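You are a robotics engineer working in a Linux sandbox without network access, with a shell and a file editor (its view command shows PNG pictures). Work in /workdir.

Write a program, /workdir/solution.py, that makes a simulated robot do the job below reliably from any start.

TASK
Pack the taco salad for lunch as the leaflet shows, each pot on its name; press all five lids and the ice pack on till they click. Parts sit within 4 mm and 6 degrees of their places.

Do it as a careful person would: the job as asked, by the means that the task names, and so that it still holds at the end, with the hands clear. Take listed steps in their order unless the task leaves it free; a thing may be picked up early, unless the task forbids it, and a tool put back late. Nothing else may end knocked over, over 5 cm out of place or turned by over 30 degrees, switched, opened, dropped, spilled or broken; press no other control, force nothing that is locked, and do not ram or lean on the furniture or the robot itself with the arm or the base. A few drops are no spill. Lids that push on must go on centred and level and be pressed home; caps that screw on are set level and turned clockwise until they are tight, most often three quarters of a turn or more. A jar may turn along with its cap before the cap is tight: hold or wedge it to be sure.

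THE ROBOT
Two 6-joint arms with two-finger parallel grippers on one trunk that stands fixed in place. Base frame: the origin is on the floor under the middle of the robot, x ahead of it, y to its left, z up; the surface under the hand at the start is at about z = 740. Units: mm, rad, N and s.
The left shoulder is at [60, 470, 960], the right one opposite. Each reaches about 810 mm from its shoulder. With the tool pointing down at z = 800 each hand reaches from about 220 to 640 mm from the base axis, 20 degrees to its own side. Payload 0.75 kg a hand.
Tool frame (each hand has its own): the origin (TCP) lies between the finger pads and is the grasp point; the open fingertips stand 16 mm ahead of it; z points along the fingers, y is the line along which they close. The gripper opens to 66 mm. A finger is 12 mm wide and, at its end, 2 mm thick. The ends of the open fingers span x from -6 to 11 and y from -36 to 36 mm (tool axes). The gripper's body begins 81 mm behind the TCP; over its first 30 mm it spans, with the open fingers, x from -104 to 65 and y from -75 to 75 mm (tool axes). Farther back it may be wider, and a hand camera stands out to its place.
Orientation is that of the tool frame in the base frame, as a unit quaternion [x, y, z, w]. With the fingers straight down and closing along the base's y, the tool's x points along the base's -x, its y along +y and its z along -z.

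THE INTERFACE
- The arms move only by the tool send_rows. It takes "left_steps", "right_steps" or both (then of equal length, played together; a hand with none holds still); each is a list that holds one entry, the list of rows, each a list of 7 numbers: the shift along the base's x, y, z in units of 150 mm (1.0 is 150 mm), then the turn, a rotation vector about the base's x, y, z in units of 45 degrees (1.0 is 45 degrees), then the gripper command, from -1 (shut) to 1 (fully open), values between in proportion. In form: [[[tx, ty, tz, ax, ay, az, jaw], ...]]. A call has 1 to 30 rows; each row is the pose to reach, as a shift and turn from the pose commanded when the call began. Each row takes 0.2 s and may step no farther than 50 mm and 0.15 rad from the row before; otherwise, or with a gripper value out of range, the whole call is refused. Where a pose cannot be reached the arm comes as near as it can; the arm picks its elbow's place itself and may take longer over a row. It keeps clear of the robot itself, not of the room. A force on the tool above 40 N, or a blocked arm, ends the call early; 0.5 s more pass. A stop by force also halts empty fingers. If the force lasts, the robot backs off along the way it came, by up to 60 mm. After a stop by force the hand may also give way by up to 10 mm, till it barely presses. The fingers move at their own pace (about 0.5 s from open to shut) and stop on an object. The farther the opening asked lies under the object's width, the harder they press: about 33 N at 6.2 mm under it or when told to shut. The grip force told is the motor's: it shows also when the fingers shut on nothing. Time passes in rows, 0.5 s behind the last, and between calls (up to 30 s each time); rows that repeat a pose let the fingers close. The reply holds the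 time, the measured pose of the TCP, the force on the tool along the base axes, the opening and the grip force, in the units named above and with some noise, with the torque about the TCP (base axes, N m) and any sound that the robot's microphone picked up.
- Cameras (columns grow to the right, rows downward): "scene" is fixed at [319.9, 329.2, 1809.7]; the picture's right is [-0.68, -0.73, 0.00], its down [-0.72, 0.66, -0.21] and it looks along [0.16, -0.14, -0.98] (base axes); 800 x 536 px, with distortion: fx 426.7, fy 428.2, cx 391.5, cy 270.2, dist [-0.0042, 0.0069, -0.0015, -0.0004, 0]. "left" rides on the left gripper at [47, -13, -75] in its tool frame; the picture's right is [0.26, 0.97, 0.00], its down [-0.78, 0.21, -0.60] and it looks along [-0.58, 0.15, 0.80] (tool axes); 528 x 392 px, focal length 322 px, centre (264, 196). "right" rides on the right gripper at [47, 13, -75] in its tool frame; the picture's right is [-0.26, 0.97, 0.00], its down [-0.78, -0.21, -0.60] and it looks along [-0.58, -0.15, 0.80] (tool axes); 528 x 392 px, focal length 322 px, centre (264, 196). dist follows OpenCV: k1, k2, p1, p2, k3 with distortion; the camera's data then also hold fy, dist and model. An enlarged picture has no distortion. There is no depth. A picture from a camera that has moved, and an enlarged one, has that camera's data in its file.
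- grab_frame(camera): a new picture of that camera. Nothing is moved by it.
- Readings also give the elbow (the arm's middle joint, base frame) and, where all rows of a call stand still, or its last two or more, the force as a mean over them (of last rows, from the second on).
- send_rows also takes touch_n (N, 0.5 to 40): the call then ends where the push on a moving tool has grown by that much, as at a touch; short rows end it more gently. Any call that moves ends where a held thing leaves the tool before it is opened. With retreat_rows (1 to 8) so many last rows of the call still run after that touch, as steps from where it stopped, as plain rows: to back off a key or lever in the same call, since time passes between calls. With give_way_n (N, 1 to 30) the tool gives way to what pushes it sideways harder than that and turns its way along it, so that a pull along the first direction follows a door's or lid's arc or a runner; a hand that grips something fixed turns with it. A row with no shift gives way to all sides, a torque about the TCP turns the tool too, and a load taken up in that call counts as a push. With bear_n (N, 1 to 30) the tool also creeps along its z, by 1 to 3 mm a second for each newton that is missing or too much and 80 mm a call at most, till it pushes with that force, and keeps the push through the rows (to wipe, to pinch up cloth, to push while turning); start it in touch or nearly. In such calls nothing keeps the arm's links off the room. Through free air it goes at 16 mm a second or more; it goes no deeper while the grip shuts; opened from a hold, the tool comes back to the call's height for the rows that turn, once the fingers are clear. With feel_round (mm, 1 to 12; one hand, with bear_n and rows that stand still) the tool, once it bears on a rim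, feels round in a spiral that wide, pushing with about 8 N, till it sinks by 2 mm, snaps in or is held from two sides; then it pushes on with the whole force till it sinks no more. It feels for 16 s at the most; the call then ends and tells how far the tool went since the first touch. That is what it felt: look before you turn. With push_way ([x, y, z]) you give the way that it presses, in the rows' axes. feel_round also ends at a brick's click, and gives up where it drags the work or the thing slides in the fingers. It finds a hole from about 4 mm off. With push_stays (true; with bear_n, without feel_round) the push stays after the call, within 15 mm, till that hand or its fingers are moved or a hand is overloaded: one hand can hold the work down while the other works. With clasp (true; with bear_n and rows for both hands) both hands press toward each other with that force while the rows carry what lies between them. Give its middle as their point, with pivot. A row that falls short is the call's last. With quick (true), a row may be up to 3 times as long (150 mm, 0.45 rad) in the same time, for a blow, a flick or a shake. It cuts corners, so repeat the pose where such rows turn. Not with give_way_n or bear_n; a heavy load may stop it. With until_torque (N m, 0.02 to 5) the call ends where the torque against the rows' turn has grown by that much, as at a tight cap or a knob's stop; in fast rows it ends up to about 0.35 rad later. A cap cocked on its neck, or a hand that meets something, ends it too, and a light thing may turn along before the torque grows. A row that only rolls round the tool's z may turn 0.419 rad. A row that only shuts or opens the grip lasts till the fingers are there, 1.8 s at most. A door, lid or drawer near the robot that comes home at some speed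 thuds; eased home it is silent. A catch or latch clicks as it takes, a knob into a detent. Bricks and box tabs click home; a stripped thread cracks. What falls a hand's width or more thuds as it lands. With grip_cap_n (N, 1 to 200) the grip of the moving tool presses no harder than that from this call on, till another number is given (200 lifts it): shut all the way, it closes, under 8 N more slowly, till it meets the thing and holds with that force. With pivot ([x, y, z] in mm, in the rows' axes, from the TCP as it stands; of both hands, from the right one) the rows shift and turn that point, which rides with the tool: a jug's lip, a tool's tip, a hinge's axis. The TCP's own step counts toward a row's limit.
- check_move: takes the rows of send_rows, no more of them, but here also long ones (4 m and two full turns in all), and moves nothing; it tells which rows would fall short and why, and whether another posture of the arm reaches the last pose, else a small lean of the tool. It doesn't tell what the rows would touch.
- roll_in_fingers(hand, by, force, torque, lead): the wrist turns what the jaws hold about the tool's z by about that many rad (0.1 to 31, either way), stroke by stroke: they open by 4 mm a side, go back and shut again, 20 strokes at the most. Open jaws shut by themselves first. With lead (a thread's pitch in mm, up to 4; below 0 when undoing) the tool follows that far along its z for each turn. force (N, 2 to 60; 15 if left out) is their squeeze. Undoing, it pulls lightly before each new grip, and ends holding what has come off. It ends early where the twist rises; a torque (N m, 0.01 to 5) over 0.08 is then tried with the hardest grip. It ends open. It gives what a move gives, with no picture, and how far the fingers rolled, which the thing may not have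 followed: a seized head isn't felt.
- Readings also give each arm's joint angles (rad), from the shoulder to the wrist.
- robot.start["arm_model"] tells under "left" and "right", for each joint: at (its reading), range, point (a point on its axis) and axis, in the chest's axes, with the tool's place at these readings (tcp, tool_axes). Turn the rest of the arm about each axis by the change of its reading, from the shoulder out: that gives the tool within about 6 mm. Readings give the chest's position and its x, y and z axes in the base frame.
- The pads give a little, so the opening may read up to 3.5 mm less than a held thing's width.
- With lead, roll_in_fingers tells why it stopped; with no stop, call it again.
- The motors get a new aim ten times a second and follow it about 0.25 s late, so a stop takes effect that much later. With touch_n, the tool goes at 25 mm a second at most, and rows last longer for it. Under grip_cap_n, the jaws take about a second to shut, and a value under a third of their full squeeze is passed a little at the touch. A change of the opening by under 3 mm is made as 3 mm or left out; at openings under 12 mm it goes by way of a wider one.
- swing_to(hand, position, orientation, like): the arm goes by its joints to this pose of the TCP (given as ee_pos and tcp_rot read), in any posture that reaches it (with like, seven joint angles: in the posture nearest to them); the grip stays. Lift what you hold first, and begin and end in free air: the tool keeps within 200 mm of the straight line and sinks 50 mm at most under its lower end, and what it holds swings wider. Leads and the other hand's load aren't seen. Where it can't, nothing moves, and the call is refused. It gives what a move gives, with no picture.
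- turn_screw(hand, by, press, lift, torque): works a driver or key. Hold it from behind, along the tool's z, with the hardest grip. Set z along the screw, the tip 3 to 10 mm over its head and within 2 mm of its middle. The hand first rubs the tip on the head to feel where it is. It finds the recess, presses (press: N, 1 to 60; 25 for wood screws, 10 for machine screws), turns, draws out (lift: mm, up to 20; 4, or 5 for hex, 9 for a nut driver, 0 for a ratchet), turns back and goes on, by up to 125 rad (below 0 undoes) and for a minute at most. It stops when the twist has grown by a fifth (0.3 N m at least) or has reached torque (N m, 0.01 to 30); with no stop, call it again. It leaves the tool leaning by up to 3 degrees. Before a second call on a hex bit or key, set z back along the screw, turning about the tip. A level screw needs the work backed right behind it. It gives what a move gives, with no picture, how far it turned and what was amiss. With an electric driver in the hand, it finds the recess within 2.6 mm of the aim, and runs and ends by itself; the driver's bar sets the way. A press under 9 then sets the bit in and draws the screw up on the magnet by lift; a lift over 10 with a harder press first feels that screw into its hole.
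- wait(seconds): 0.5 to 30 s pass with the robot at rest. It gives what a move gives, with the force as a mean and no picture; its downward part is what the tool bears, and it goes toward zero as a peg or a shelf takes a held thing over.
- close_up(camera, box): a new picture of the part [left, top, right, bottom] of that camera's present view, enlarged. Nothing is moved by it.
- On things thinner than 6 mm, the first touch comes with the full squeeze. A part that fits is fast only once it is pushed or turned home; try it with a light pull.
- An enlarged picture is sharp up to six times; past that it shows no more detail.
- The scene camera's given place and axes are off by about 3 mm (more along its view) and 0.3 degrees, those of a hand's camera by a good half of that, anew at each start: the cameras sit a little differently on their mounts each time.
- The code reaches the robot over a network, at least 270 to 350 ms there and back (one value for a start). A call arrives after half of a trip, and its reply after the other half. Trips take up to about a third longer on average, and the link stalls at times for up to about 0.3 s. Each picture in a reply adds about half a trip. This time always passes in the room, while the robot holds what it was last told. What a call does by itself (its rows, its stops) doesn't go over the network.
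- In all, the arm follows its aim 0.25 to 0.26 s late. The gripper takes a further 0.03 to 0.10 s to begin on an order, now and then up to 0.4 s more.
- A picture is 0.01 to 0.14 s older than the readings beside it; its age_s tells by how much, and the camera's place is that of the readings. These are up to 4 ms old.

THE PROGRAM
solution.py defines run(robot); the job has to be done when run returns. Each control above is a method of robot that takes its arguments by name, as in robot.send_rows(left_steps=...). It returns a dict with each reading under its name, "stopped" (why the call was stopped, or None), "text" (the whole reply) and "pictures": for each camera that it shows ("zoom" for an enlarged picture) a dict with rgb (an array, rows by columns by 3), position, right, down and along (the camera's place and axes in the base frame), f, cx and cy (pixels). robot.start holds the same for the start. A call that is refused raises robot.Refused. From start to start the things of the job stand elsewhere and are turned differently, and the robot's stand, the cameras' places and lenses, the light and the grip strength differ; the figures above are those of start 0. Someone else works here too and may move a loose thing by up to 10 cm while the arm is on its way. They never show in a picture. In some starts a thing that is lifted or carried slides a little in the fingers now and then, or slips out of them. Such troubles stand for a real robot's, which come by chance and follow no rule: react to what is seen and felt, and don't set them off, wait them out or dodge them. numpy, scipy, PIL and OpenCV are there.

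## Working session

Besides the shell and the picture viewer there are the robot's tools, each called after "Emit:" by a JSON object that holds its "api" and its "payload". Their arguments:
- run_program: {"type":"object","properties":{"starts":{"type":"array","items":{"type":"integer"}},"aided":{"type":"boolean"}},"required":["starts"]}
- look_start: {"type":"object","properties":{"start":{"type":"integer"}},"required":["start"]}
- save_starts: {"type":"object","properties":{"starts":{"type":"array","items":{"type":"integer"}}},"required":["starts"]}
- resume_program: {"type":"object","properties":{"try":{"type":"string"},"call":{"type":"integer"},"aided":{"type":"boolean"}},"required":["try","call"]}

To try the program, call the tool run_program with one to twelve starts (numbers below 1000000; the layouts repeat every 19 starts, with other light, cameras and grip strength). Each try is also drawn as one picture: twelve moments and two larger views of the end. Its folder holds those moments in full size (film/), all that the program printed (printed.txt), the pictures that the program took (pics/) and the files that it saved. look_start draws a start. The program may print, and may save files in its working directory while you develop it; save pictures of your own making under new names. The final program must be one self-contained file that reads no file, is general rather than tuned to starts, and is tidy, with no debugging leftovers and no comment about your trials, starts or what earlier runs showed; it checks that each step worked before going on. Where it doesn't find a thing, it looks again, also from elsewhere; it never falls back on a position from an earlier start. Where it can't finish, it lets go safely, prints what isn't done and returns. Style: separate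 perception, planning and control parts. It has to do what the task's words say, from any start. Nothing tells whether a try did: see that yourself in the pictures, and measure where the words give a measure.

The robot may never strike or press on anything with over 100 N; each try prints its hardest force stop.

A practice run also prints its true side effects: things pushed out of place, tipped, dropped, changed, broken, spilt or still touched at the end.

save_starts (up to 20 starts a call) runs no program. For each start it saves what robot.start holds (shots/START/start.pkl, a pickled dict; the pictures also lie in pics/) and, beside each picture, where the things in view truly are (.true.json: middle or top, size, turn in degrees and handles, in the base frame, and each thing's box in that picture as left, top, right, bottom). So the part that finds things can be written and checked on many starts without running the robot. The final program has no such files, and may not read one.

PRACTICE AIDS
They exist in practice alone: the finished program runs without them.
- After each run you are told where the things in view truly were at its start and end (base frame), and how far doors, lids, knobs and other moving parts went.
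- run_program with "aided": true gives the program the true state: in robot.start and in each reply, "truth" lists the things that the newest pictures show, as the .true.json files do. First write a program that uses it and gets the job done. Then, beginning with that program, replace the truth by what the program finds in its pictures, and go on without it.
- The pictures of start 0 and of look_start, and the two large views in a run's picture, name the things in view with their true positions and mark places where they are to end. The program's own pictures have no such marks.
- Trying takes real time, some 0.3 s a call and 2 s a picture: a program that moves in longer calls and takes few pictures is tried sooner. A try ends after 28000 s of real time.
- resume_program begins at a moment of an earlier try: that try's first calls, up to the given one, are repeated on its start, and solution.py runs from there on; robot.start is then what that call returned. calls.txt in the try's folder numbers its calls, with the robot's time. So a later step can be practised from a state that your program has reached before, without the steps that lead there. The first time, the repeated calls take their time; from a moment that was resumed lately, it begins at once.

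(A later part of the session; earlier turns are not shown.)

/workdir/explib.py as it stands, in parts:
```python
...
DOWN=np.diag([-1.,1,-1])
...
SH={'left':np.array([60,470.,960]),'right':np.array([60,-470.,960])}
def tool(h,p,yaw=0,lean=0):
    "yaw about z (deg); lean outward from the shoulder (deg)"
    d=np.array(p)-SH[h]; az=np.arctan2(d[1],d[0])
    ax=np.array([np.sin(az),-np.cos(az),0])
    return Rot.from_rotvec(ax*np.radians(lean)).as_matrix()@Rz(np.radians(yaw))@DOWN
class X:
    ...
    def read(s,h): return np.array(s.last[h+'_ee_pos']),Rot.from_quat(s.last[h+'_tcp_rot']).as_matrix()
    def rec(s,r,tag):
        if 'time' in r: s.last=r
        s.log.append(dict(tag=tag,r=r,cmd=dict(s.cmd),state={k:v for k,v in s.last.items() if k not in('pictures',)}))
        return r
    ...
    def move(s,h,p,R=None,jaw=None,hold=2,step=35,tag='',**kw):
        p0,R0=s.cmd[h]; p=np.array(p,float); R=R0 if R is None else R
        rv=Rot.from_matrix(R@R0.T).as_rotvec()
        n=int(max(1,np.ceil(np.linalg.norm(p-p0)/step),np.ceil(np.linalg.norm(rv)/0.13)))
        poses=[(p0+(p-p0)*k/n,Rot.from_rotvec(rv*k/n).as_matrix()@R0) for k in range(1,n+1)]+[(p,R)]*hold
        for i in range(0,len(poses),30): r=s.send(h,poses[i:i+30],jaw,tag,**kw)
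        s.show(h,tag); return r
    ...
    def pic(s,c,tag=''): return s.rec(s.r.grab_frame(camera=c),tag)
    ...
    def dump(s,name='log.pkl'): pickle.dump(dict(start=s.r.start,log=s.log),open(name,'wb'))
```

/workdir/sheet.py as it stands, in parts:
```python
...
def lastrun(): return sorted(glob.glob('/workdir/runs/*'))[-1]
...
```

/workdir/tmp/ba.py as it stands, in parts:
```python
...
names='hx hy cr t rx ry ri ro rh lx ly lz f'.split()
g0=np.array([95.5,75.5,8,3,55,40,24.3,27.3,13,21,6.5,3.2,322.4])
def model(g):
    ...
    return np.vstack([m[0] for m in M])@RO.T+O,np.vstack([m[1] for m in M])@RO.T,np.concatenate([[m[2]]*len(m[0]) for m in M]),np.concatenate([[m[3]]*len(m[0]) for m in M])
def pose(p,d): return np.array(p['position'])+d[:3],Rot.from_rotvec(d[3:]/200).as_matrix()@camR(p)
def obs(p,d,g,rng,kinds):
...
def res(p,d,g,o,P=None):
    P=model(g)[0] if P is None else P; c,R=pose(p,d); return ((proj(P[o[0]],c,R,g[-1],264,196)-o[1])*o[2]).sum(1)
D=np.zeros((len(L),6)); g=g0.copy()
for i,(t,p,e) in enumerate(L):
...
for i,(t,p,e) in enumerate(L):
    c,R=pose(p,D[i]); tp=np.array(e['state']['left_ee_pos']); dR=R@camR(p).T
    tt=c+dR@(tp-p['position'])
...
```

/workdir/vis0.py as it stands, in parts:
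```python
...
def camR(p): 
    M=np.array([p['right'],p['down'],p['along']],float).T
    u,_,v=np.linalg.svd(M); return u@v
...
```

View /workdir/tmp/sheet.png

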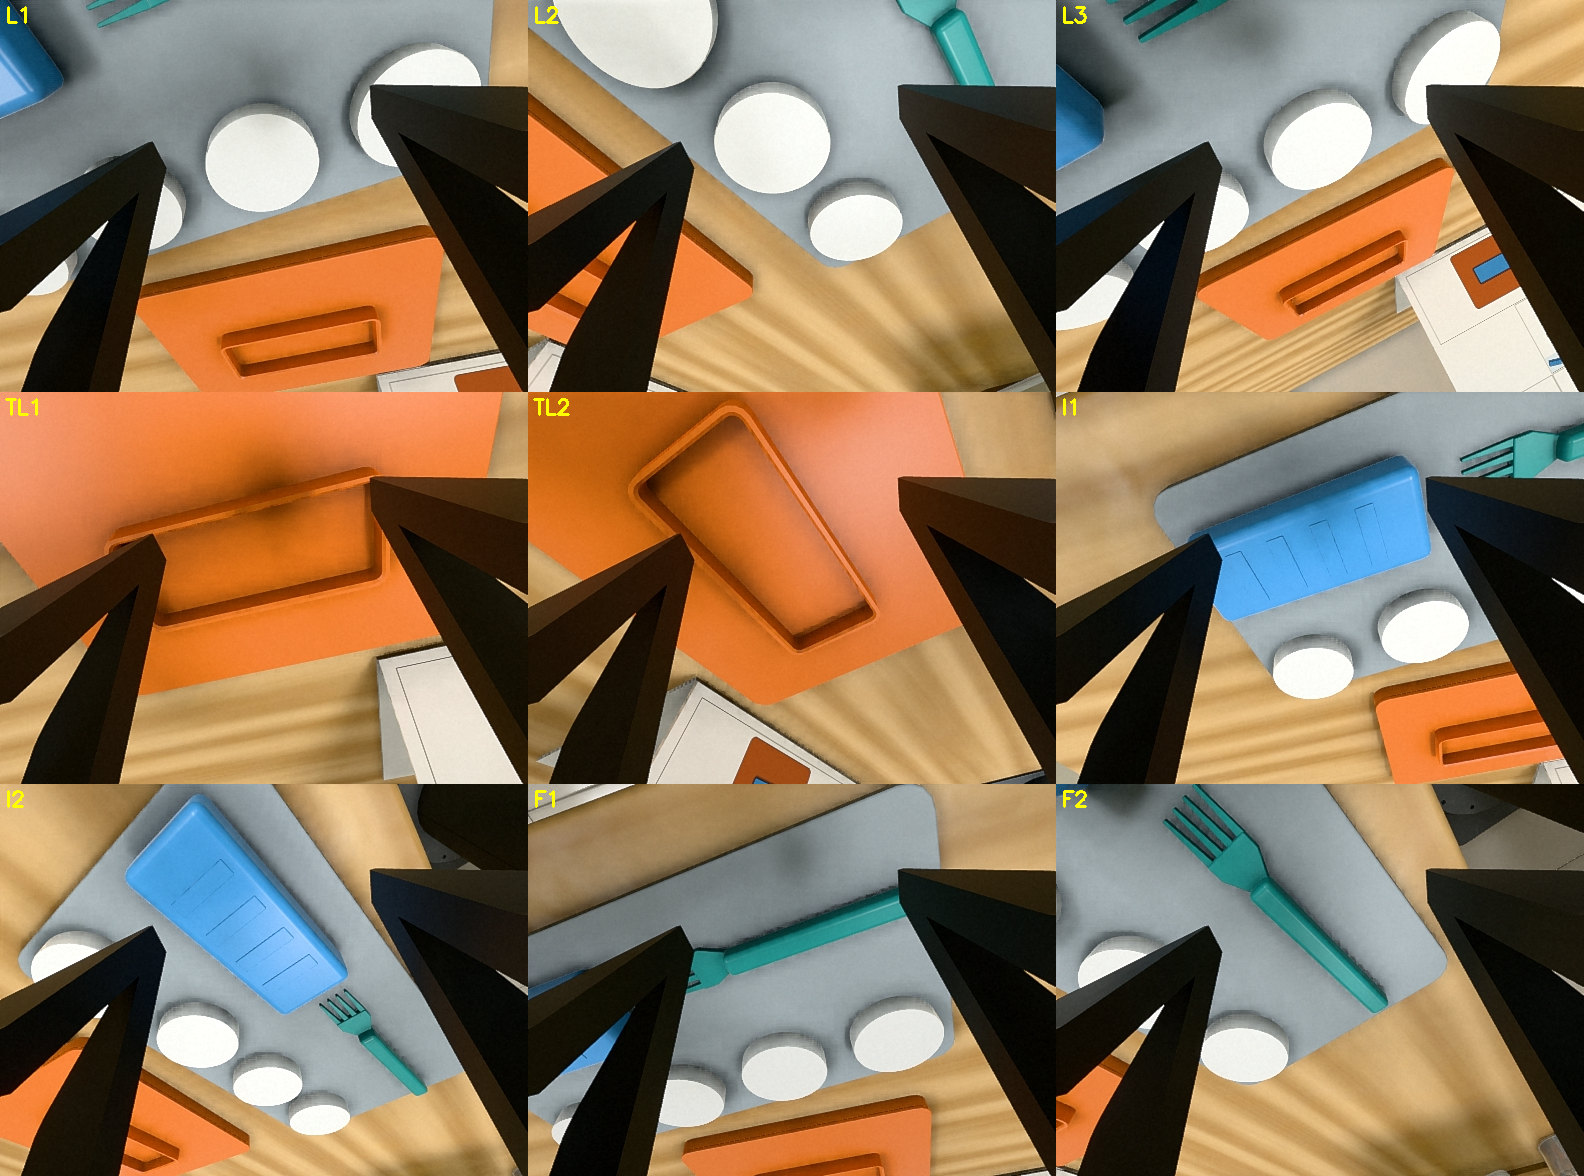

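```bash
cd /workdir; cat > kin0.py <<'EOF'
import numpy as np
from scipy.spatial.transform import Rotation as Rot
J=[0,1,3,4,5,6]
def rod(a,t):
    K=np.array([[0,-a[2],a[1]],[a[2],0,-a[0]],[-a[1],a[0],0]]); return np.eye(3)+np.sin(t)*K+(1-np.cos(t))*K@K
class Kin:
    def __init__(s,start,h):
        m=start['arm_model'][h]; s.at=np.array(m['at'])[J]; s.rng=np.array(m['range'])[J]
        o=np.array([0,0,960.]); s.pt=np.array(m['point'])[J]+o; s.ax=np.array(m['axis'])[J]; s.ax/=np.linalg.norm(s.ax,axis=1)[:,None]
        s.tcp=np.array(m['tcp'])+o; u,_,v=np.linalg.svd(np.array(m['tool_axes']).T); s.R=u@v
    def fk(s,q,jac=False):
        R=np.eye(3); t=np.zeros(3); A=[];P=[]
        for i in range(6):
            A.append(R@s.ax[i]);P.append(R@s.pt[i]+t)
            Q=rod(s.ax[i],q[i]-s.at[i]); t=t+R@(s.pt[i]-Q@s.pt[i]); R=R@Q
        p=R@s.tcp+t
        if jac:
            A=np.array(A); return p,R@s.R,np.r_[np.cross(A,p-np.array(P)).T,A.T]
        return p,R@s.R
    def ik(s,p,R,q):
        q=np.array(q,float)
        for _ in range(60):
            a,B,Jm=s.fk(q,True); e=np.r_[p-a,200*Rot.from_matrix(R@B.T).as_rotvec()]
            if np.linalg.norm(e)<.01: break
            Jm[3:]*=200; d=np.linalg.solve(Jm.T@Jm+np.eye(6)*4,Jm.T@e); q=np.clip(q+d*min(1,.3/abs(d).max()),s.rng[:,0],s.rng[:,1])
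        return q,np.linalg.norm(e)
EOF
cat > tmp/lag.py <<'EOF'
import sys; sys.path.insert(0,'/workdir')
from kin0 import *; import pickle
np.set_printoptions(suppress=True,linewidth=200,precision=1)
d=pickle.load(open('/workdir/runs/004_start16/log.pkl','rb'))
for h,pre in(('left','H'),('right','LTIF')):
    K=Kin(d['start'],h); prev=None
    for e in d['log']:
        if 'time' in e['r'] and e['tag'] and e['tag'][0] in pre and e['tag'] not in('H15','H16','T0','T1','T2','T3'):
            q=np.array(e['r'][h+'_joint angles'])[J]; qc,err=K.ik(*e['cmd'][h],q)
            p,R=K.fk(q)
            print(e['tag'],'lag mrad',(q-qc)*1000,'dq',np.round((qc-prev)*1000) if prev is not None else '', 'fk-read',p-e['r'][h+'_ee_pos']); prev=qc
print(d['start']['arm_model'])
EOF
python3 tmp/lag.py
```

```text
H0 lag mrad [ -4.2 -18.7  22.5   8.7   3.9  -6.2] dq  fk-read [ 0.   0.4 -0.5]
H1 lag mrad [ -3.4 -19.9  19.8   8.7  13.7  -2.4] dq [-39. 141. -54.  -0. -87. -39.] fk-read [ 0.  -0.1  0.3]
H2 lag mrad [ -5.3 -23.6  38.2   8.7  -2.1  -9.3] dq [-18.  77. -43.  -0. -33. -18.] fk-read [-0.1  0.3 -0.2]
H3 lag mrad [ -9.4  26.2 -10.   19.5  23.5 -15.3] dq [ -57. -102.   88.   -1.   13. -842.] fk-read [0.1 0.7 0.1]
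H4 lag mrad [-3.5  2.6 -7.9 13.  33.5 -3.2] dq [ -61.   71. -127.   -0.   56. -846.] fk-read [-0.2  0.3  0.4]
H5 lag mrad [  2.7  14.3 -28.9  -1.1  46.3  11.5] dq [  -8.  134. -248.    0.  113. -794.] fk-read [0.4 0.1 0.6]
H6 lag mrad [  4.9  32.2 -23.9 -22.3  45.6  23.5] dq [  29. -189.  349.    0. -422. -582.] fk-read [ 0.2 -0.7  0.4]
H7 lag mrad [ -3.5  26.2 -19.1  17.4  44.8 -21.9] dq [ -21. -144.  315.   -1. -170. 1376.] fk-read [-0.1  0.  -0.5]
H8 lag mrad [ -9.3   6.8   9.2  29.4   6.7 -31.9] dq [ 136.  -66.  178.    2. -199. 1705.] fk-read [ 0.   0.3 -0.5]
H9 lag mrad [ -5.4 -20.6  37.2  11.8 -13.8  -2.6] dq [    0.   526. -1084.    -0.  1168.     1.] fk-read [ 0.1 -0.2  0.1]
H10 lag mrad [-1.5 12.1 15.3  1.3 -2.3 -0.8] dq [  36. -199.  374.    0. -437.  821.] fk-read [0.2 0.4 0.3]
H11 lag mrad [  7.7 -18.   38.5 -14.7 -18.7   2.9] dq [ -19.  145. -272.   -0.  126.  766.] fk-read [-0.3  0.2 -0.6]
H12 lag mrad [  5.7  -7.1  17.1 -17.3   7.1   2.9] dq [ -42.   89. -171.   -0.   81.  569.] fk-read [-0.6  0.3 -0.4]
H13 lag mrad [  1.7  11.7  15.6 -21.9   1.3  22.4] dq [  42. -372.  702.    1. -591. -569.] fk-read [0.1 0.6 0.2]
H14 lag mrad [ -9.4 -12.9  20.8  15.7  -3.3 -11.4] dq [  -17.    29.   -60.    -1.   295. -1587.] fk-read [ 0.  -0.  -0.1]
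L0 lag mrad [  6.2 -18.9  23.3  -2.6  -0.5   5.5] dq  fk-read [-0.2 -0.3 -0.6]
L1 lag mrad [  3.4 -21.9  33.8  -2.6  -8.9   6.7] dq [-49. 118. -24.   0. -94. -49.] fk-read [-0.2 -0.2  0. ]
L2 lag mrad [ -2.3  15.4  -5.   17.7  10.4 -17.1] dq [  -66.   -51.    55.    -1.    -3. -1287.] fk-read [ 0.2  0.2 -0.1]
L3 lag mrad [  1.9   2.8   9.7 -19.3  -4.3  27.1] dq [  76. -153.  428.    4. -711. 1294.] fk-read [ 0.4 -0.2 -0.2]
TL0 lag mrad [  5.7  -6.4  23.5  -0.4 -21.2  10.7] dq [ -201.   458. -1114.    -3.  1092.  -198.] fk-read [0.3 0.3 0.2]
TL1 lag mrad [  2.4  -2.7  20.1  -0.3 -12.6   3.4] dq [-32. 126. -87.  -0. -40. -32.] fk-read [ 0.3 -0.2  0.2]
TL2 lag mrad [-3.7 29.2 -2.  17.7  8.7 -4.3] dq [  -55.   -40.    46.    -1.    -6. -1276.] fk-read [0.4 0.3 0.4]
TL3 lag mrad [ -1.8  18.    9.8  16.   -7.7 -16.9] dq [  61. -262.  634.    2. -809. 1282.] fk-read [-0.2 -0.6 -0.3]
I0 lag mrad [ 3.1 -0.6 -0.7 -2.6  0.2  7.4] dq [ 156. -584.  608.   -0.  413.  157.] fk-read [-0.   0.4 -0.2]
I1 lag mrad [  7.4 -20.7  13.   -0.6   2.6   6.8] dq [ -67.  163.  -12.    0. -151.  -67.] fk-read [-0.8  0.  -0.4]
I2 lag mrad [-11.4  -0.6  -1.1  29.   22.5 -32.4] dq [ -103.   -48.    26.    -2.    22. -1324.] fk-read [0.1 0.1 0.3]
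I3 lag mrad [  -7.3  -20.4    6.9  421.3    7.7 -425.7] dq [ 116. -132.  390.   74. -694. 1264.] fk-read [ 0.5 -0.   0.3]
F0 lag mrad [ -2.  -15.   13.3 -14.7  -4.2   6.4] dq [ 376.  321. -792.  -72.  908.  448.] fk-read [0.1 0.2 0.4]
F1 lag mrad [  4.8 -18.8  15.2 -14.8  -3.4  17.3] dq [ -60.  116.   -3.    0. -113.  -60.] fk-read [-0.  -0.3  0.2]
F2 lag mrad [ -6.9   7.7  -0.4  17.5   4.4 -16.6] dq [  -65.   -65.    73.    -1.    -8. -1286.] fk-read [-0.3  0.1  0. ]
F3 lag mrad [  0.2  -0.3   7.5 -54.   -3.8  59.1] dq [  77. -127.  380.    8. -690. 1291.] fk-read [-0.1  0.2  0.5]
{'left': {'at': [1.05313, 0.24941, 0.0, 1.2144, 0.00157, 1.6921, 1.04842], 'range': [[-3.05433, 3.05433], [-1.81514, 1.22173], [0.0, 0.0], [0.03491, 3.10669], [-3.05433, 3.05433], [-1.8326, 2.19911], [-3.05433, 3.05433]], 'point': [[60.0, 470.0, -48.0], [60.0, 470.0, 0.0], [60.0, 470.0, 0.0], [125.2, 355.5, 276.0], [223.6, 182.7, 297.4], [272.8, 96.3, 308.1], [271.9, 97.5, 203.3]], 'axis': [[0.0, 0.0, -1.0], [0.869, 0.4949, 0.0], [0.0, 0.0, 0.0], [0.869, 0.4949, 0.0], [-0.492, 0.864, -0.1068], [0.8691, 0.4947, -0.0016], [0.0085, -0.0116, 0.9999]], 'slides': [False, False, False, False, False, False, False], 'tcp': [271.2, 98.6, 108.3], 'tool_axes': [[-1.0, 0.004, 0.0077], [0.0041, 0.9999, 0.0116], [-0.0077, 0.0116, -0.9999]]}, 'right': {'at': [0.62937, 0.15132, 0.0, 1.46346, -0.0007, 1.54287, 0.6257], 'range': [[-3.05433, 3.05433], [-1.81514, 1.22173], [0.0, 0.0], [0.03491, 3.10669], [-3.05433, 3.05433], [-1.8326, 2.19911], [-3.05433, 3.05433]], 'point': [[60.0, -470.0, -48.1], [60.0, -470.0, 0.0], [60.0, -470.0, 0.0], [144.2, -408.7, 287.6], [305.7, -291.1, 278.8], [386.4, -232.3, 274.4], [385.1, -233.3, 169.7]], 'axis': [[0.0, 0.0, 1.0], [-0.5886, 0.8084, 0.0], [0.0, 0.0, 0.0], [-0.5886, 0.8084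, 0.0], [0.8076, 0.5881, -0.044], [-0.5887, 0.8084, -0.0006], [-0.0127, -0.01, -0.9999]], 'slides': [False, False, False, False, False, False, False], 'tcp': [384.0, -234.3, 74.7], 'tool_axes': [[-0.9999, -0.0028, 0.0119], [-0.0029, 0.9999, -0.01], [-0.0119, -0.01, -0.9999]]}}
```

```bash
cd /workdir; cat > solution.py <<'EOF'
import sys,os
sys.path.insert(0,'/workdir')
from explib import *
def run(robot):
    x=X(robot); x.show=lambda *a:None
    h='left'; P=np.array([500,280,860.])
    x.move(h,P+[0,0,60],DOWN,tag='go',hold=2); x.pic(h,'go')
    x.move(h,P,DOWN,tag='go',hold=2); x.pic(h,'go')
    for i in range(4):
        x.move(h,P,tag='hold',hold=9)
    x.pic(h,'hold')
    for ax in range(3):
        for k in [3,6,9,12,15,12,9,6,3,0,-3,-6,-9,-6,-3,0]:
            x.move(h,P+np.eye(3)[ax]*k,tag=f'ax{ax}:{k}',hold=2); x.pic(h,f'ax{ax}:{k}')
    x.dump()
EOF
cat > tmp/steps.py <<'EOF'
import sys; sys.path.insert(0,'/workdir')
from kin0 import *; from sheet import *
exec(open('/workdir/tmp/ba.py').read().split("D=np.zeros")[0].replace("g0=np.array([95.5,75.5,8,3,55,40,24.3,27.3,13,21,6.5,3.2,322.4])","g0=np.array([95.5,75.5,11,2,55,42,23.4,26.8,11.3,21.1,7,2.5,322.4])"))
np.set_printoptions(suppress=True,linewidth=200,precision=1,floatmode='fixed',sign=' ')
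d=pickle.load(open(lastrun()+'/log.pkl','rb')); h='left'; K=Kin(d['start'],h); g=g0
D=np.array([1,2,-2,-4.7,9.8,16.5]); P0=np.array([500,280,860.])
for e in d['log']:
    if 'time' in e['r']:
        q=np.array(e['r'][h+'_joint angles'])[J]; qc,err=K.ik(*e['cmd'][h],q)
        print('\n',e['tag'].ljust(7),'lag',np.round((q-qc)*1000).astype(int),'read',e['r'][h+'_ee_pos']-P0,end=' ')
    else:
        p=e['r']['pictures'][h]
        for rng,k in[(10,[0,1]),(4,[0,1]),(2,range(6)),(1.5,range(6))]:
            o=obs(p,D,g,rng,k); P=model(g)[0]
            D=least_squares(lambda d:np.r_[res(p,d,g,o,P),d*.02],D,loss='cauchy',f_scale=rng/6).x
        c,R=pose(p,D); tp=np.array(e['state']['left_ee_pos']); dR=R@camR(p).T
        print('true-read',c+dR@(tp-p['position'])-tp,np.degrees(D[3:]/200),end='')
EOF
```

```text
(no output)
```

Emit:
{"api": "run_program", "payload": {"starts": [16]}}

```text
start 16: the program ran to its end; ended at 104 s after 105 calls; force stops 0; side effects: none; picture: runs/005_start16/film.png
truly, at the start (base frame, mm): salad tub middle [470.0, 52.0, 785.0], turned -89.0 degrees; pot holder middle [554.0, 283.0, 759.0], turned -88.0 degrees; mince pot middle [273.0, 201.0, 766.0], turned 22.0 degrees; bean pot middle [281.0, 337.0, 768.0], turned -16.0 degrees; tomato pot middle [354.0, 331.0, 768.0], turned -69.0 degrees; cheese pot middle [421.0, 216.0, 768.0], turned -130.0 degrees; travel fork middle [312.0, -163.0, 752.0], turned -87.0 degrees; pot lid middle [395.0, -116.0, 753.0], turned -87.0 degrees; pot lid middle [399.0, -188.0, 753.0], turned -87.0 degrees; pot lid middle [403.0, -260.0, 753.0], turned -87.0 degrees; pot lid middle [416.0, -335.0, 753.0], turned -66.0 degrees; tub lid middle [562.0, -204.0, 751.0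], turned -93.0 degrees; ice pack middle [321.0, -309.0, 758.0], turned -87.0 degrees; prep board middle [356.0, -227.0, 743.0], turned -87.0 degrees; prep board middle [360.0, 300.0, 743.0], turned -90.0 degrees
truly, at the end (base frame, mm): salad tub middle [470.0, 52.0, 785.0], turned -89.0 degrees; pot holder middle [554.0, 283.0, 759.0], turned -88.0 degrees; mince pot middle [273.0, 201.0, 766.0], turned 22.0 degrees; bean pot middle [281.0, 337.0, 768.0], turned -16.0 degrees; tomato pot middle [354.0, 331.0, 768.0], turned -69.0 degrees; cheese pot middle [421.0, 216.0, 768.0], turned -130.0 degrees; travel fork middle [312.0, -163.0, 752.0], turned -87.0 degrees; pot lid middle [395.0, -116.0, 753.0], turned -87.0 degrees; pot lid middle [399.0, -188.0, 753.0], turned -87.0 degrees; pot lid middle [403.0, -260.0, 753.0], turned -87.0 degrees; pot lid middle [416.0, -335.0, 753.0], turned -66.0 degrees; tub lid middle [562.0, -204.0, 751.0], turned -93.0 degrees; ice pack middle [321.0, -309.0, 758.0], turned -87.0 degrees; prep board middle [360.0, 300.0, 743.0], turned -90.0 degrees; prep board middle [356.0, -227.0, 743.0], turned -87.0 degrees; lunch leaflet middle [770.0, 57.0, 873.0], turned -91.0 degrees
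```

```bash
cd /workdir; python3 tmp/steps.py
```

```text
 go      lag [-10 -12  14  10  12  -6] read [-4.3  4.7 61.9] true-read [ 0.7  3.3 -0.5] [-1.5  2.8  4.4]
 go      lag [ -7 -15   3  10   7 -11] read [-0.7  1.6  5.8] true-read [ 0.9  3.1 -0.6] [-1.4  2.8  4.7]
 hold    lag [ -7 -15   5  12   7 -11] read [-1.1  1.7  5.1] 
 hold    lag [ -7 -13   7  12   5 -11] read [-1.5  1.9  4.3] 
 hold    lag [ -7 -13   7  12   5 -11] read [-1.7  1.8  3.8] 
 hold    lag [ -7 -13   7  12   5 -11] read [-1.6  1.7  3.6] true-read [ 1.1  3.3 -0.8] [-1.4  2.8  4.8]
 ax0:3   lag [ -4 -16  20  12  -1 -10] read [-1.7  1.6  1.8] true-read [ 1.1  3.2 -0.7] [-1.4  2.8  4.8]
 ax0:6   lag [ -5 -14  20  12  -5 -11] read [ 1.7  1.6  1.5] true-read [ 0.9  2.9 -0.6] [-1.4  2.8  4.7]
 ax0:9   lag [ -2 -13  21  12  -6 -10] read [ 4.5  0.9  0.3] true-read [ 1.0  3.0 -0.6] [-1.4  2.8  4.7]
 ax0:12  lag [ -2 -13  21  12  -6  -8] read [ 7.3  0.3  0.7] true-read [ 1.1  3.1 -0.8] [-1.5  2.8  4.7]
 ax0:15  lag [ -2 -13  20  12  -5  -9] read [ 10.6   0.5   0.7] true-read [ 1.0  3.2 -1.0] [-1.5  2.7  4.6]
 ax0:12  lag [ -5  -4   4  12   2 -11] read [ 10.7   0.5   0.7] true-read [ 1.0  3.3 -1.1] [-1.5  2.7  4.6]
 ax0:9   lag [ -6   5   4  12   6 -12] read [ 6.6  2.1 -3.5] true-read [ 0.9  3.1 -0.7] [-1.4  2.7  4.7]
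 ax0:6   lag [ -9  14   6  12   6 -15] read [ 2.4  3.1 -8.4] true-read [ 0.8  3.2 -1.0] [-1.4  2.8  4.7]
 ax0:3   lag [ -9  14   2  12   6 -17] read [ 0.2  3.2 -7.4] true-read [ 0.9  3.3 -0.8] [-1.4  2.7  4.7]
 ax0:0   lag [-10  13   7  12   3 -18] read [-3.3  3.8 -8.0] true-read [ 0.9  2.9 -0.9] [-1.3  2.8  4.8]
 ax0:-3  lag [ -7  15   6  12   5 -16] read [-6.3  2.9 -8.6] true-read [ 0.8  2.8 -0.8] [-1.3  2.8  4.8]
 ax0:-6  lag [ -8  13   8  12   4 -18] read [-9.6  3.4 -8.3] true-read [ 0.9  2.8 -0.5] [-1.3  2.7  4.8]
 ax0:-9  lag [ -8  15   5  12   5 -18] read [-12.0   3.6  -7.8] true-read [ 0.9  2.6 -0.8] [-1.2  2.7  4.9]
 ax0:-6  lag [ -6   4  20  12  -1 -16] read [-12.0   3.6  -7.5] true-read [ 0.9  2.7 -0.8] [-1.2  2.7  4.9]
 ax0:-3  lag [ -3  -4  23  12  -6 -13] read [-9.1  2.2 -4.3] true-read [ 0.9  3.1 -0.9] [-1.3  2.8  4.8]
 ax0:0   lag [ -3 -13  26  12  -7 -11] read [-5.5  1.4 -0.4] true-read [ 1.0  3.0 -0.8] [-1.4  2.8  4.8]
 ax1:3   lag [ -4  -9  18  12  -4 -10] read [-4.1  4.0 -0.3] true-read [ 0.9  3.0 -0.6] [-1.4  2.8  4.8]
 ax1:6   lag [-3 -5 11 12 -1 -9] read [-3.0  6.3 -0.1] true-read [ 0.9  3.2 -1.1] [-1.4  2.8  4.8]
 ax1:9   lag [-3 -2  5 14  1 -9] read [-2.3  8.6 -0.3] true-read [ 0.8  3.0 -0.8] [-1.4  2.8  4.8]
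 ax1:12  lag [-4  2 10 14  4 -9] read [-4.0 12.9 -2.9] true-read [ 1.1  2.8 -0.6] [-1.4  2.8  4.8]
 ax1:15  lag [ -3   3  10  14   5 -10] read [-4.7 16.2 -4.4] true-read [ 1.0  2.6 -1.1] [-1.4  2.8  4.8]
 ax1:12  lag [ -9   0  16  14   0 -16] read [-4.8 15.9 -4.4] true-read [ 1.1  2.6 -1.0] [-1.3  2.8  4.8]
 ax1:9   lag [ -8  -4  22  14  -3 -15] read [-5.7 12.7 -4.3] true-read [ 1.1  2.9 -0.7] [-1.4  2.8  4.8]
 ax1:6   lag [ -7  -7  22  14  -5 -16] read [-4.9  9.3 -2.6] true-read [ 1.2  2.8 -0.8] [-1.4  2.8  4.8]
 ax1:3   lag [ -8 -11  20  14  -3 -15] read [-3.7  5.8 -0.1] true-read [ 1.0  2.9 -0.6] [-1.4  2.8  4.8]
 ax1:0   lag [ -8 -15  21  14  -4 -18] read [-3.6  3.1  1.0] true-read [ 1.1  3.1 -0.6] [-1.4  2.8  4.8]
 ax1:-3  lag [ -8 -12  22  14  -7 -18] read [-3.7  0.2  0.7] true-read [ 1.0  2.9 -0.8] [-1.4  2.8  4.8]
 ax1:-6  lag [ -9 -13  21  14  -6 -17] read [-3.5 -2.5  0.4] true-read [ 1.0  3.0 -0.6] [-1.3  2.8  4.8]
 ax1:-9  lag [ -8 -13  20  14  -5 -16] read [-3.4 -6.4  1.3] true-read [ 1.0  3.0 -0.8] [-1.3  2.8  4.8]
 ax1:-6  lag [ -2  -9  13  14  -3 -10] read [-3.1 -6.0  1.3] true-read [ 1.0  3.0 -0.7] [-1.3  2.9  4.8]
 ax1:-3  lag [-1 -5 12 14  0 -7] read [-3.5 -3.5 -0.3] true-read [ 1.1  2.6 -0.6] [-1.3  2.8  4.8]
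 ax1:0   lag [-1 -2 12 14  0 -9] read [-4.4  0.1 -2.3] true-read [ 1.2  3.0 -0.7] [-1.3  2.8  4.8]
 ax2:3   lag [ -5   3  16  14  -7 -11] read [-4.2  1.5 -2.4] true-read [ 0.9  3.0 -0.7] [-1.4  2.8  4.8]
 ax2:6   lag [ -5   7  19  14  -8 -11] read [-4.7  1.8 -2.2] true-read [ 1.1  3.2 -0.9] [-1.4  2.8  4.8]
 ax2:9   lag [ -5   9  23  14  -6 -11] read [-6.9  2.6 -1.3] true-read [ 0.8  2.9 -0.8] [-1.3  2.7  4.8]
 ax2:12  lag [ -5   9  22  14  -2 -11] read [-6.8  2.5  1.9] true-read [ 1.0  3.0 -0.9] [-1.4  2.8  4.7]
 ax2:15  lag [ -5   8  24  14  -6 -11] read [-7.0  2.5  4.3] true-read [ 0.9  3.0 -0.9] [-1.4  2.8  4.7]
 ax2:12  lag [ -5   4  20  14   2 -11] read [-6.6  2.4  5.0] true-read [ 0.9  3.0 -0.8] [-1.4  2.8  4.7]
 ax2:9   lag [ -5  -2  16  14   5 -11] read [-5.2  2.0  5.3] true-read [ 0.8  3.2 -0.6] [-1.4  2.8  4.7]
 ax2:6   lag [ -5  -6  12  14   2 -11] read [-3.6  1.3  5.6] true-read [ 0.9  3.3 -0.8] [-1.4  2.8  4.7]
 ax2:3   lag [ -5  -8   9  14   2 -11] read [-2.1  0.8  5.1] true-read [ 1.1  2.8 -0.6] [-1.4  2.8  4.7]
 ax2:0   lag [ -5 -13   5  14   3 -11] read [-1.5  0.3  4.5] true-read [ 1.3  3.1 -0.6] [-1.4  2.8  4.7]
 ax2:-3  lag [ -5 -12   7  14   4 -11] read [-1.3  0.4  1.3] true-read [ 1.3  3.1 -0.8] [-1.4  2.8  4.8]
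 ax2:-6  lag [ -5 -12   7  14   3 -11] read [-1.5  0.4 -2.0] true-read [ 1.2  3.2 -0.8] [-1.4  2.8  4.8]
 ax2:-9  lag [ -5 -15  12  14   0 -11] read [-2.3  0.8 -4.6] true-read [ 1.0  2.7 -0.7] [-1.3  2.8  4.8]
 ax2:-6  lag [ -5 -10  15  14  -7 -11] read [-2.5  0.9 -4.9] true-read [ 1.0  3.0 -0.8] [-1.4  2.8  4.8]
 ax2:-3  lag [ -5  -6  19  14 -10 -11] read [-3.5  1.1 -4.8] true-read [ 1.1  3.1 -0.8] [-1.4  2.8  4.8]
 ax2:0   lag [ -5  -2  22  14  -6 -11] read [-5.8  2.0 -4.8] true-read [ 1.1  3.1 -0.9] [-1.4  2.8  4.8]
```

```bash
cd /workdir; cat > tmp/kp.py <<'EOF'
import sys; sys.path.insert(0,'/workdir')
from kin0 import *; from sheet import *
np.set_printoptions(suppress=True,linewidth=200,precision=2,sign=' ')
for run,h,pre in(('005_start16','left','gha'),('004_start16','left','H'),('004_start16','right','LTIF')):
    d=pickle.load(open(f'/workdir/runs/{run}/log.pkl','rb')); K=Kin(d['start'],h); rows=[]
    for e in d['log']:
        if 'time' in e['r'] and e['tag'] and e['tag'][0] in pre and e['tag'] not in('H15','H16','T0','T1','T2','T3','I3','F3'):
            r=e['r']; q=np.array(r[h+'_joint angles'])[J]; Jm=K.fk(q,True)[2]; Jm[:3]/=1000
            tau=Jm.T@np.r_[r[h+'_force'],r[h+'_wrist_torque']]
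            rows.append((q,e['cmd'][h],tau))
    from scipy.optimize import least_squares
    T=np.array([r[2] for r in rows]); Q=np.array([r[0] for r in rows])
    def lags(x): return np.array([q-K.ik(c[0]+x[:3],c[1]@Rot.from_rotvec(x[3:]/200).as_matrix(),q)[0] for q,c,t in rows])
    L0=lags(np.zeros(6)); G=np.array([(lags(np.eye(6)[i])-L0) for i in range(6)])
    def F(x): return (L0+np.tensordot(x[:6],G,1)-T/x[6:12]-x[12:]*0).ravel()*1000
    s=least_squares(F,np.r_[np.zeros(6),[100,100,100,30,30,10],np.zeros(6)],loss='soft_l1')
    print(run,h,'cmd offset',s.x[:3],np.degrees(s.x[3:6]/200),'kp',s.x[6:12],'res',s.fun.reshape(-1,6).std(0),s.fun.reshape(-1,6).mean(0))
    L=L0+np.tensordot(s.x[:6],G,1)
    print(' lag range',np.percentile(L,[8,92],axis=0)*1000,'\n tau',np.percentile(T,[8,92],axis=0))
    print(' init rot err',np.degrees(Rot.from_matrix(np.diag([-1,1,-1])@Rot.from_quat(d['start'][h+'_tcp_rot']).as_matrix()).as_rotvec()))
EOF
python3 tmp/kp.py
```

```text
005_start16 left cmd offset [-3.48  1.59 -0.95] [ 0.45  0.67  0.03] kp [ 7.07e+02  1.31e+02  2.09e+02  7.10e+02  7.51e+08  4.04e+01] res [ 2.22  9.08  4.27  1.1   5.03  2.85] [-0.24  1.23  0.25 -0.15 -0.09 -0.83]
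 lag range [[-3.85 -8.63 -8.69 -1.37 -6.26 -6.21]
 [ 2.77 19.17  8.74  0.89  6.22  2.17]] 
 tau [[-0.33 -0.75 -1.48 -0.15 -1.   -0.03]
 [ 0.42  0.78  1.56  0.16  0.92  0.03]]
 init rot err [-0.69  0.34  0.23]
004_start16 left cmd offset [-1.02  0.37  7.58] [ 0.97 -0.37 -0.12] kp [ 5.29e+02  8.21e+01  1.80e+02  8.78e+07  3.82e+08  6.77e+07] res [  2.16  16.82   5.7    2.62   6.29   4.52] [-0.44 14.13  2.44 -1.51  3.03  0.06]
 lag range [[-3.79  2.19 -6.81 -5.4  -4.62 -6.61]
 [ 1.83 39.65 17.08  1.55 11.05  6.57]] 
 tau [[-0.32  0.01 -1.35 -0.11 -1.   -0.03]
 [ 0.28  0.75  2.11  0.08  1.56  0.03]]
 init rot err [-0.69  0.34  0.23]
004_start16 right cmd offset [-0.14  0.4   6.  ] [-0.56 -0.81  0.2 ] kp [ 2.21e+08  2.49e+01  2.25e+02  6.54e+07  3.90e+08  1.27e+08] res [  3.12  11.96   5.62   4.49   3.65   5.83] [ 1.1   6.47  2.67 -0.31  1.23 -1.14]
 lag range [[-2.05  0.63 -4.64 -6.22 -3.58 -6.56]
 [ 5.23 35.09 14.82  3.17  5.18  4.43]] 
 tau [[-0.27 -0.25 -1.23 -0.13 -0.95 -0.03]
 [ 0.18  0.85  1.43  0.07  1.06  0.05]]
 init rot err [ 0.57  0.69 -0.23]
```

```bash
cd /workdir
cat > tmp/kp.py <<'EOF'
import sys; sys.path.insert(0,'/workdir')
from kin0 import *; from sheet import *
np.set_printoptions(suppress=True,linewidth=200,precision=2,sign=' ')
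run,h='005_start16','left'
d=pickle.load(open(f'/workdir/runs/{run}/log.pkl','rb')); K=Kin(d['start'],h); rows=[]
for e in d['log']:
    if 'time' in e['r']:
        r=e['r']; q=np.array(r[h+'_joint angles'])[J]; Jm=K.fk(q,True)[2]; Jm[:3]/=1000
        rows.append(np.r_[(q-K.ik(*e['cmd'][h],q)[0])*1000,1,r.get(h+'_mean force',r[h+'_force']),r[h+'_wrist_torque']])
A=np.array(rows); X=A[:,[0,1,2,4,5,6]]; Y=A[:,7:]
B=np.linalg.lstsq(X,Y,rcond=None)[0]; print(B*1); print((Y-X@B).std(0),Y.std(0))
print('pinv3',np.linalg.pinv(Jm[:3].T).T); print('inv6',np.linalg.inv(Jm.T).T)
EOF
python3 tmp/kp.py
```

```text
[[ 0.16 -0.09  0.11 -0.    0.01  0.  ]
 [ 0.23 -0.11 -0.1   0.    0.    0.  ]
 [-0.28  0.12 -0.09 -0.   -0.    0.  ]
 [-0.02  0.02  0.01  0.01  0.02 -0.  ]
 [-0.02 -0.01 -0.04 -0.   -0.01  0.  ]
 [ 5.51 -2.71  0.74  0.05  0.02  0.02]]
[ 1.02  0.43  0.28  0.03  0.05  0.02] [ 3.21  1.38  1.09  0.06  0.11  0.02]
pinv3 [[-0.72 -1.7  -0.  ]
 [ 1.1  -0.48 -2.16]
 [-1.97  0.85  0.09]
 [-0.27 -0.65  0.  ]
 [-1.92  0.82  0.98]
 [-0.    0.    0.  ]]
inv6 [[-0.82 -1.93 -0.    0.39 -0.16 -0.01]
 [ 2.82 -1.2  -1.49  0.24  0.57 -0.01]
 [-4.98  2.12 -1.08 -0.43 -0.99  0.01]
 [-0.03 -0.03 -0.02 -1.01  0.42  0.02]
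 [ 2.17 -0.9   2.57  0.57  1.35 -0.02]
 [-0.78 -1.93  0.04  0.84 -0.33  0.99]]
```

```bash
cd /workdir; cat > solution.py <<'EOF'
import sys,os
sys.path.insert(0,'/workdir')
from explib import *; from kin0 import *
np.set_printoptions(suppress=True,linewidth=200,precision=1,floatmode='fixed',sign=' ')
def run(robot):
    x=X(robot); h='left'; K=Kin(robot.start,h)
    def show(h,tag=''):
        r=x.last; q=np.array(r[h+'_joint angles'])[J]; qc,err=K.ik(*x.cmd[h],q)
        print(tag.ljust(6),'lag',np.round((q-qc)*1000).astype(int),'p',r[h+'_ee_pos'],'F',r.get(h+'_mean force'),r[h+'_wrist_torque'],r['stopped'] or '')
    x.show=show
    P=np.array([500,450,800.])
    x.move(h,P+[0,0,100],jaw=-1,tag='go')
    r=robot.swing_to(hand=h,position=list(P+[0,0,60]),orientation=[0,1,0,0]); x.cmd[h]=(P+[0,0,60],DOWN); x.rec(r,'sw'); show(h,'swing')
    def wig():
        p,R=x.cmd[h]; q=K.ik(p,R,np.array(x.last[h+'_joint angles'])[J])[0]
        for s in(1,-1,1):
            x.move(h,*K.fk(q+s*np.array([.02,.03,.03,.05,.03,.03])),tag=f'w{s}',hold=3)
        x.move(h,p,R,tag='back')
    wig()
    for z in [780,765,755,745,735,725,715,705,695,685,670]:
        x.move(h,[500,450,z],tag=f'z{z}',hold=3,step=10)
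        if x.last['stopped'] or x.last[h+'_force'][2]>30: break
    x.move(h,P,tag='up')
    p=P.copy(); x.move(h,P-[0,0,70],tag='touch',hold=0,step=5,touch_n=6); print(x.last['text'][:200])
    r=robot.send_rows(left_steps=[[[0,0,.2,0,0,0,-1]]*3]); x.last=r; show(h,'up30')
    x.dump()
EOF
```

```text
(no output)
```

Emit:
{"api": "run_program", "payload": {"starts": [16]}}

```text
start 16: the program ran to its end; ended at 25 s after 13 calls; force stops 0; side effects: none; picture: runs/006_start16/film.png
truly, at the start (base frame, mm): salad tub middle [470.0, 52.0, 785.0], turned -89.0 degrees; pot holder middle [554.0, 283.0, 759.0], turned -88.0 degrees; mince pot middle [273.0, 201.0, 766.0], turned 22.0 degrees; bean pot middle [281.0, 337.0, 768.0], turned -16.0 degrees; tomato pot middle [354.0, 331.0, 768.0], turned -69.0 degrees; cheese pot middle [421.0, 216.0, 768.0], turned -130.0 degrees; travel fork middle [312.0, -163.0, 752.0], turned -87.0 degrees; pot lid middle [395.0, -116.0, 753.0], turned -87.0 degrees; pot lid middle [399.0, -188.0, 753.0], turned -87.0 degrees; pot lid middle [403.0, -260.0, 753.0], turned -87.0 degrees; pot lid middle [416.0, -335.0, 753.0], turned -66.0 degrees; tub lid middle [562.0, -204.0, 751.0], turned -93.0 degrees; ice pack middle [321.0, -309.0, 758.0], turned -87.0 degrees; prep board middle [356.0, -227.0, 743.0], turned -87.0 degrees; prep board middle [360.0, 300.0, 743.0], turned -90.0 degrees
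truly, at the end (base frame, mm): salad tub middle [470.0, 52.0, 785.0], turned -89.0 degrees; pot holder middle [554.0, 283.0, 759.0], turned -88.0 degrees; mince pot middle [273.0, 201.0, 766.0], turned 22.0 degrees; bean pot middle [281.0, 337.0, 768.0], turned -16.0 degrees; tomato pot middle [354.0, 331.0, 768.0], turned -69.0 degrees; cheese pot middle [421.0, 216.0, 768.0], turned -130.0 degrees; travel fork middle [312.0, -163.0, 752.0], turned -87.0 degrees; pot lid middle [395.0, -116.0, 753.0], turned -87.0 degrees; pot lid middle [399.0, -188.0, 753.0], turned -87.0 degrees; pot lid middle [403.0, -260.0, 753.0], turned -87.0 degrees; pot lid middle [416.0, -335.0, 753.0], turned -66.0 degrees; tub lid middle [562.0, -204.0, 751.0], turned -93.0 degrees; ice pack middle [321.0, -309.0, 758.0], turned -87.0 degrees; prep board middle [360.0, 300.0, 743.0], turned -90.0 degrees; checked tea towel middle [667.0, 585.0, 764.0], its own corners [[704.0, 534.0, 741.0], [546.0, 602.0, 741.0], [593.0, 518.0, 741.0], [853.0, 649.0, 741.0]], 17% lying open; prep board middle [356.0, -227.0, 743.0], turned -87.0 degrees
go     lag [ -9  -6   8  16  13 -11] p [495.6, 450.8, 900.7] F [-3.57, 0.45, 0.06] [0.0, 0.14, 0.0] 
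swing  lag [-3  4  3  3  3 -5] p [498.3, 450.9, 858.0] F None [0.0, 0.11, 0.0] 
w1     lag [-2 10 -6 -1 -6 -3] p [481.0, 434.8, 837.3] F [0.09, -0.14, 1.06] [0.03, -0.15, -0.06] 
w-1    lag [-2 39 -4  1 12 -3] p [515.0, 468.3, 865.3] F [1.43, 0.0, -2.01] [-0.03, 0.1, 0.03] 
w1     lag [-4  3 -8  1  5 -7] p [480.7, 435.6, 840.7] F [-0.43, -0.04, 0.88] [0.03, -0.17, 0.0] 
back   lag [-5 32  8  2 12 -3] p [491.7, 451.8, 844.8] F [1.36, 0.2, -1.9] [-0.01, 0.17, 0.06] 
z780   lag [-1  7 -5  2 10 -3] p [498.6, 450.5, 778.3] F [1.02, -0.2, 1.43] [-0.02, 0.14, 0.04] 
z765   lag [-1  7 -5  2 12 -3] p [498.2, 450.6, 763.1] F [-0.24, -0.07, 1.8] [0.0, 0.15, 0.01] 
z755   lag [-1  2 -5  2 18 -3] p [498.3, 450.9, 755.9] F [-1.67, 0.32, 9.28] [0.0, 0.17, 0.05] 
z745   lag [ -1 -21  -3   0  36  -3] p [498.7, 451.1, 755.0] F [-13.62, 0.96, 30.57] [0.01, 0.38, -0.01] 
up     lag [-1 37  4  2  1 -3] p [492.3, 451.0, 783.2] F [1.5, -0.21, -2.74] [-0.07, -0.11, 0.04] 
touch  lag [ -1 -59   2   0  72  -1] p [498.0, 450.9, 755.9] F None [-0.01, -0.07, 0.05] stopped in row 11 (left hand): the force on the tool changed by as much as was asked; the commanded pose now lies on the row's line, as far along as the tool got
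time: 23.9
left_ee_pos: [498.0, 450.9, 755.9]
left_tcp_rot: [0.0, 1.0, 0.0, -0.007]
left_force: [-0.5, -0.4, 3.8]
left_wrist_torque: [-0.01, -0.07, 0.05]
left_gripper_width: 0.0
left_grip_force: 25.7

up30   lag [  -1 -106   -5    0  150   -3] p [493.8, 450.9, 778.3] F [0.36, 0.19, -2.88] [0.0, -0.16, 0.0]
```

```bash
cd /workdir
cat > solution.py <<'EOF'
import sys,os
sys.path.insert(0,'/workdir')
from explib import *; from kin0 import *
def run(robot):
    x=X(robot); x.show=lambda *a:None
    rng=np.random.default_rng(1)
    T={t['name']:t for t in robot.start['truth']}
    import json
    x.move('right',[300,-400,1050])
    for h,name,n in(('left','pot holder',26),('right','tub lid',22)):
        K=Kin(robot.start,h); tgt=np.array(T[name]['centre']); k=0
        s=-1 if h=='left' else 1
        c=np.array([47,13*s,-75.]); a=np.array([-0.47,-0.12*s,0.87]); a/=np.linalg.norm(a)
        while k<n:
            az=rng.uniform(-75,45)*-s; r=rng.uniform(330,680)
            p=SH[h]+[r*np.cos(np.radians(az)),r*np.sin(np.radians(az)),rng.uniform(-75,30)]
            if p[0]>tgt[0]+20 or p[0]<260: continue
            R=tool(h,p,np.degrees(np.arctan2(tgt[1]-p[1],tgt[0]-p[0]))+rng.uniform(-70,70),rng.uniform(-8,25))
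            v=R.T@(tgt-p)-c
            if np.degrees(np.arccos(v@a/np.linalg.norm(v)))>17 or np.linalg.norm(v)>340: continue
            q0=np.array(x.last[h+'_joint angles'])[J]; p0,R0=x.cmd[h]; ok=True
            rv=Rot.from_matrix(R@R0.T).as_rotvec()
            for u in np.linspace(0,1,8):
                q0,e=K.ik(p0+(p-p0)*u,Rot.from_rotvec(rv*u).as_matrix()@R0,q0)
                if e>.1 or q0[2]<.45 or abs(q0[5])>2.9 or q0[4]<.25: ok=False
            if not ok: continue
            x.move(h,p,R,tag=f'{h[0]}{k}'); x.pic(h,f'{h[0]}{k}'); k+=1
        x.move(h,x.cmd[h][0]*[1,1,0]+[0,0,1000])
        x.move(h,[260,-s*450,1040],DOWN)
    x.pic('scene','s')
    x.dump()
EOF
```

```text
(no output)
```

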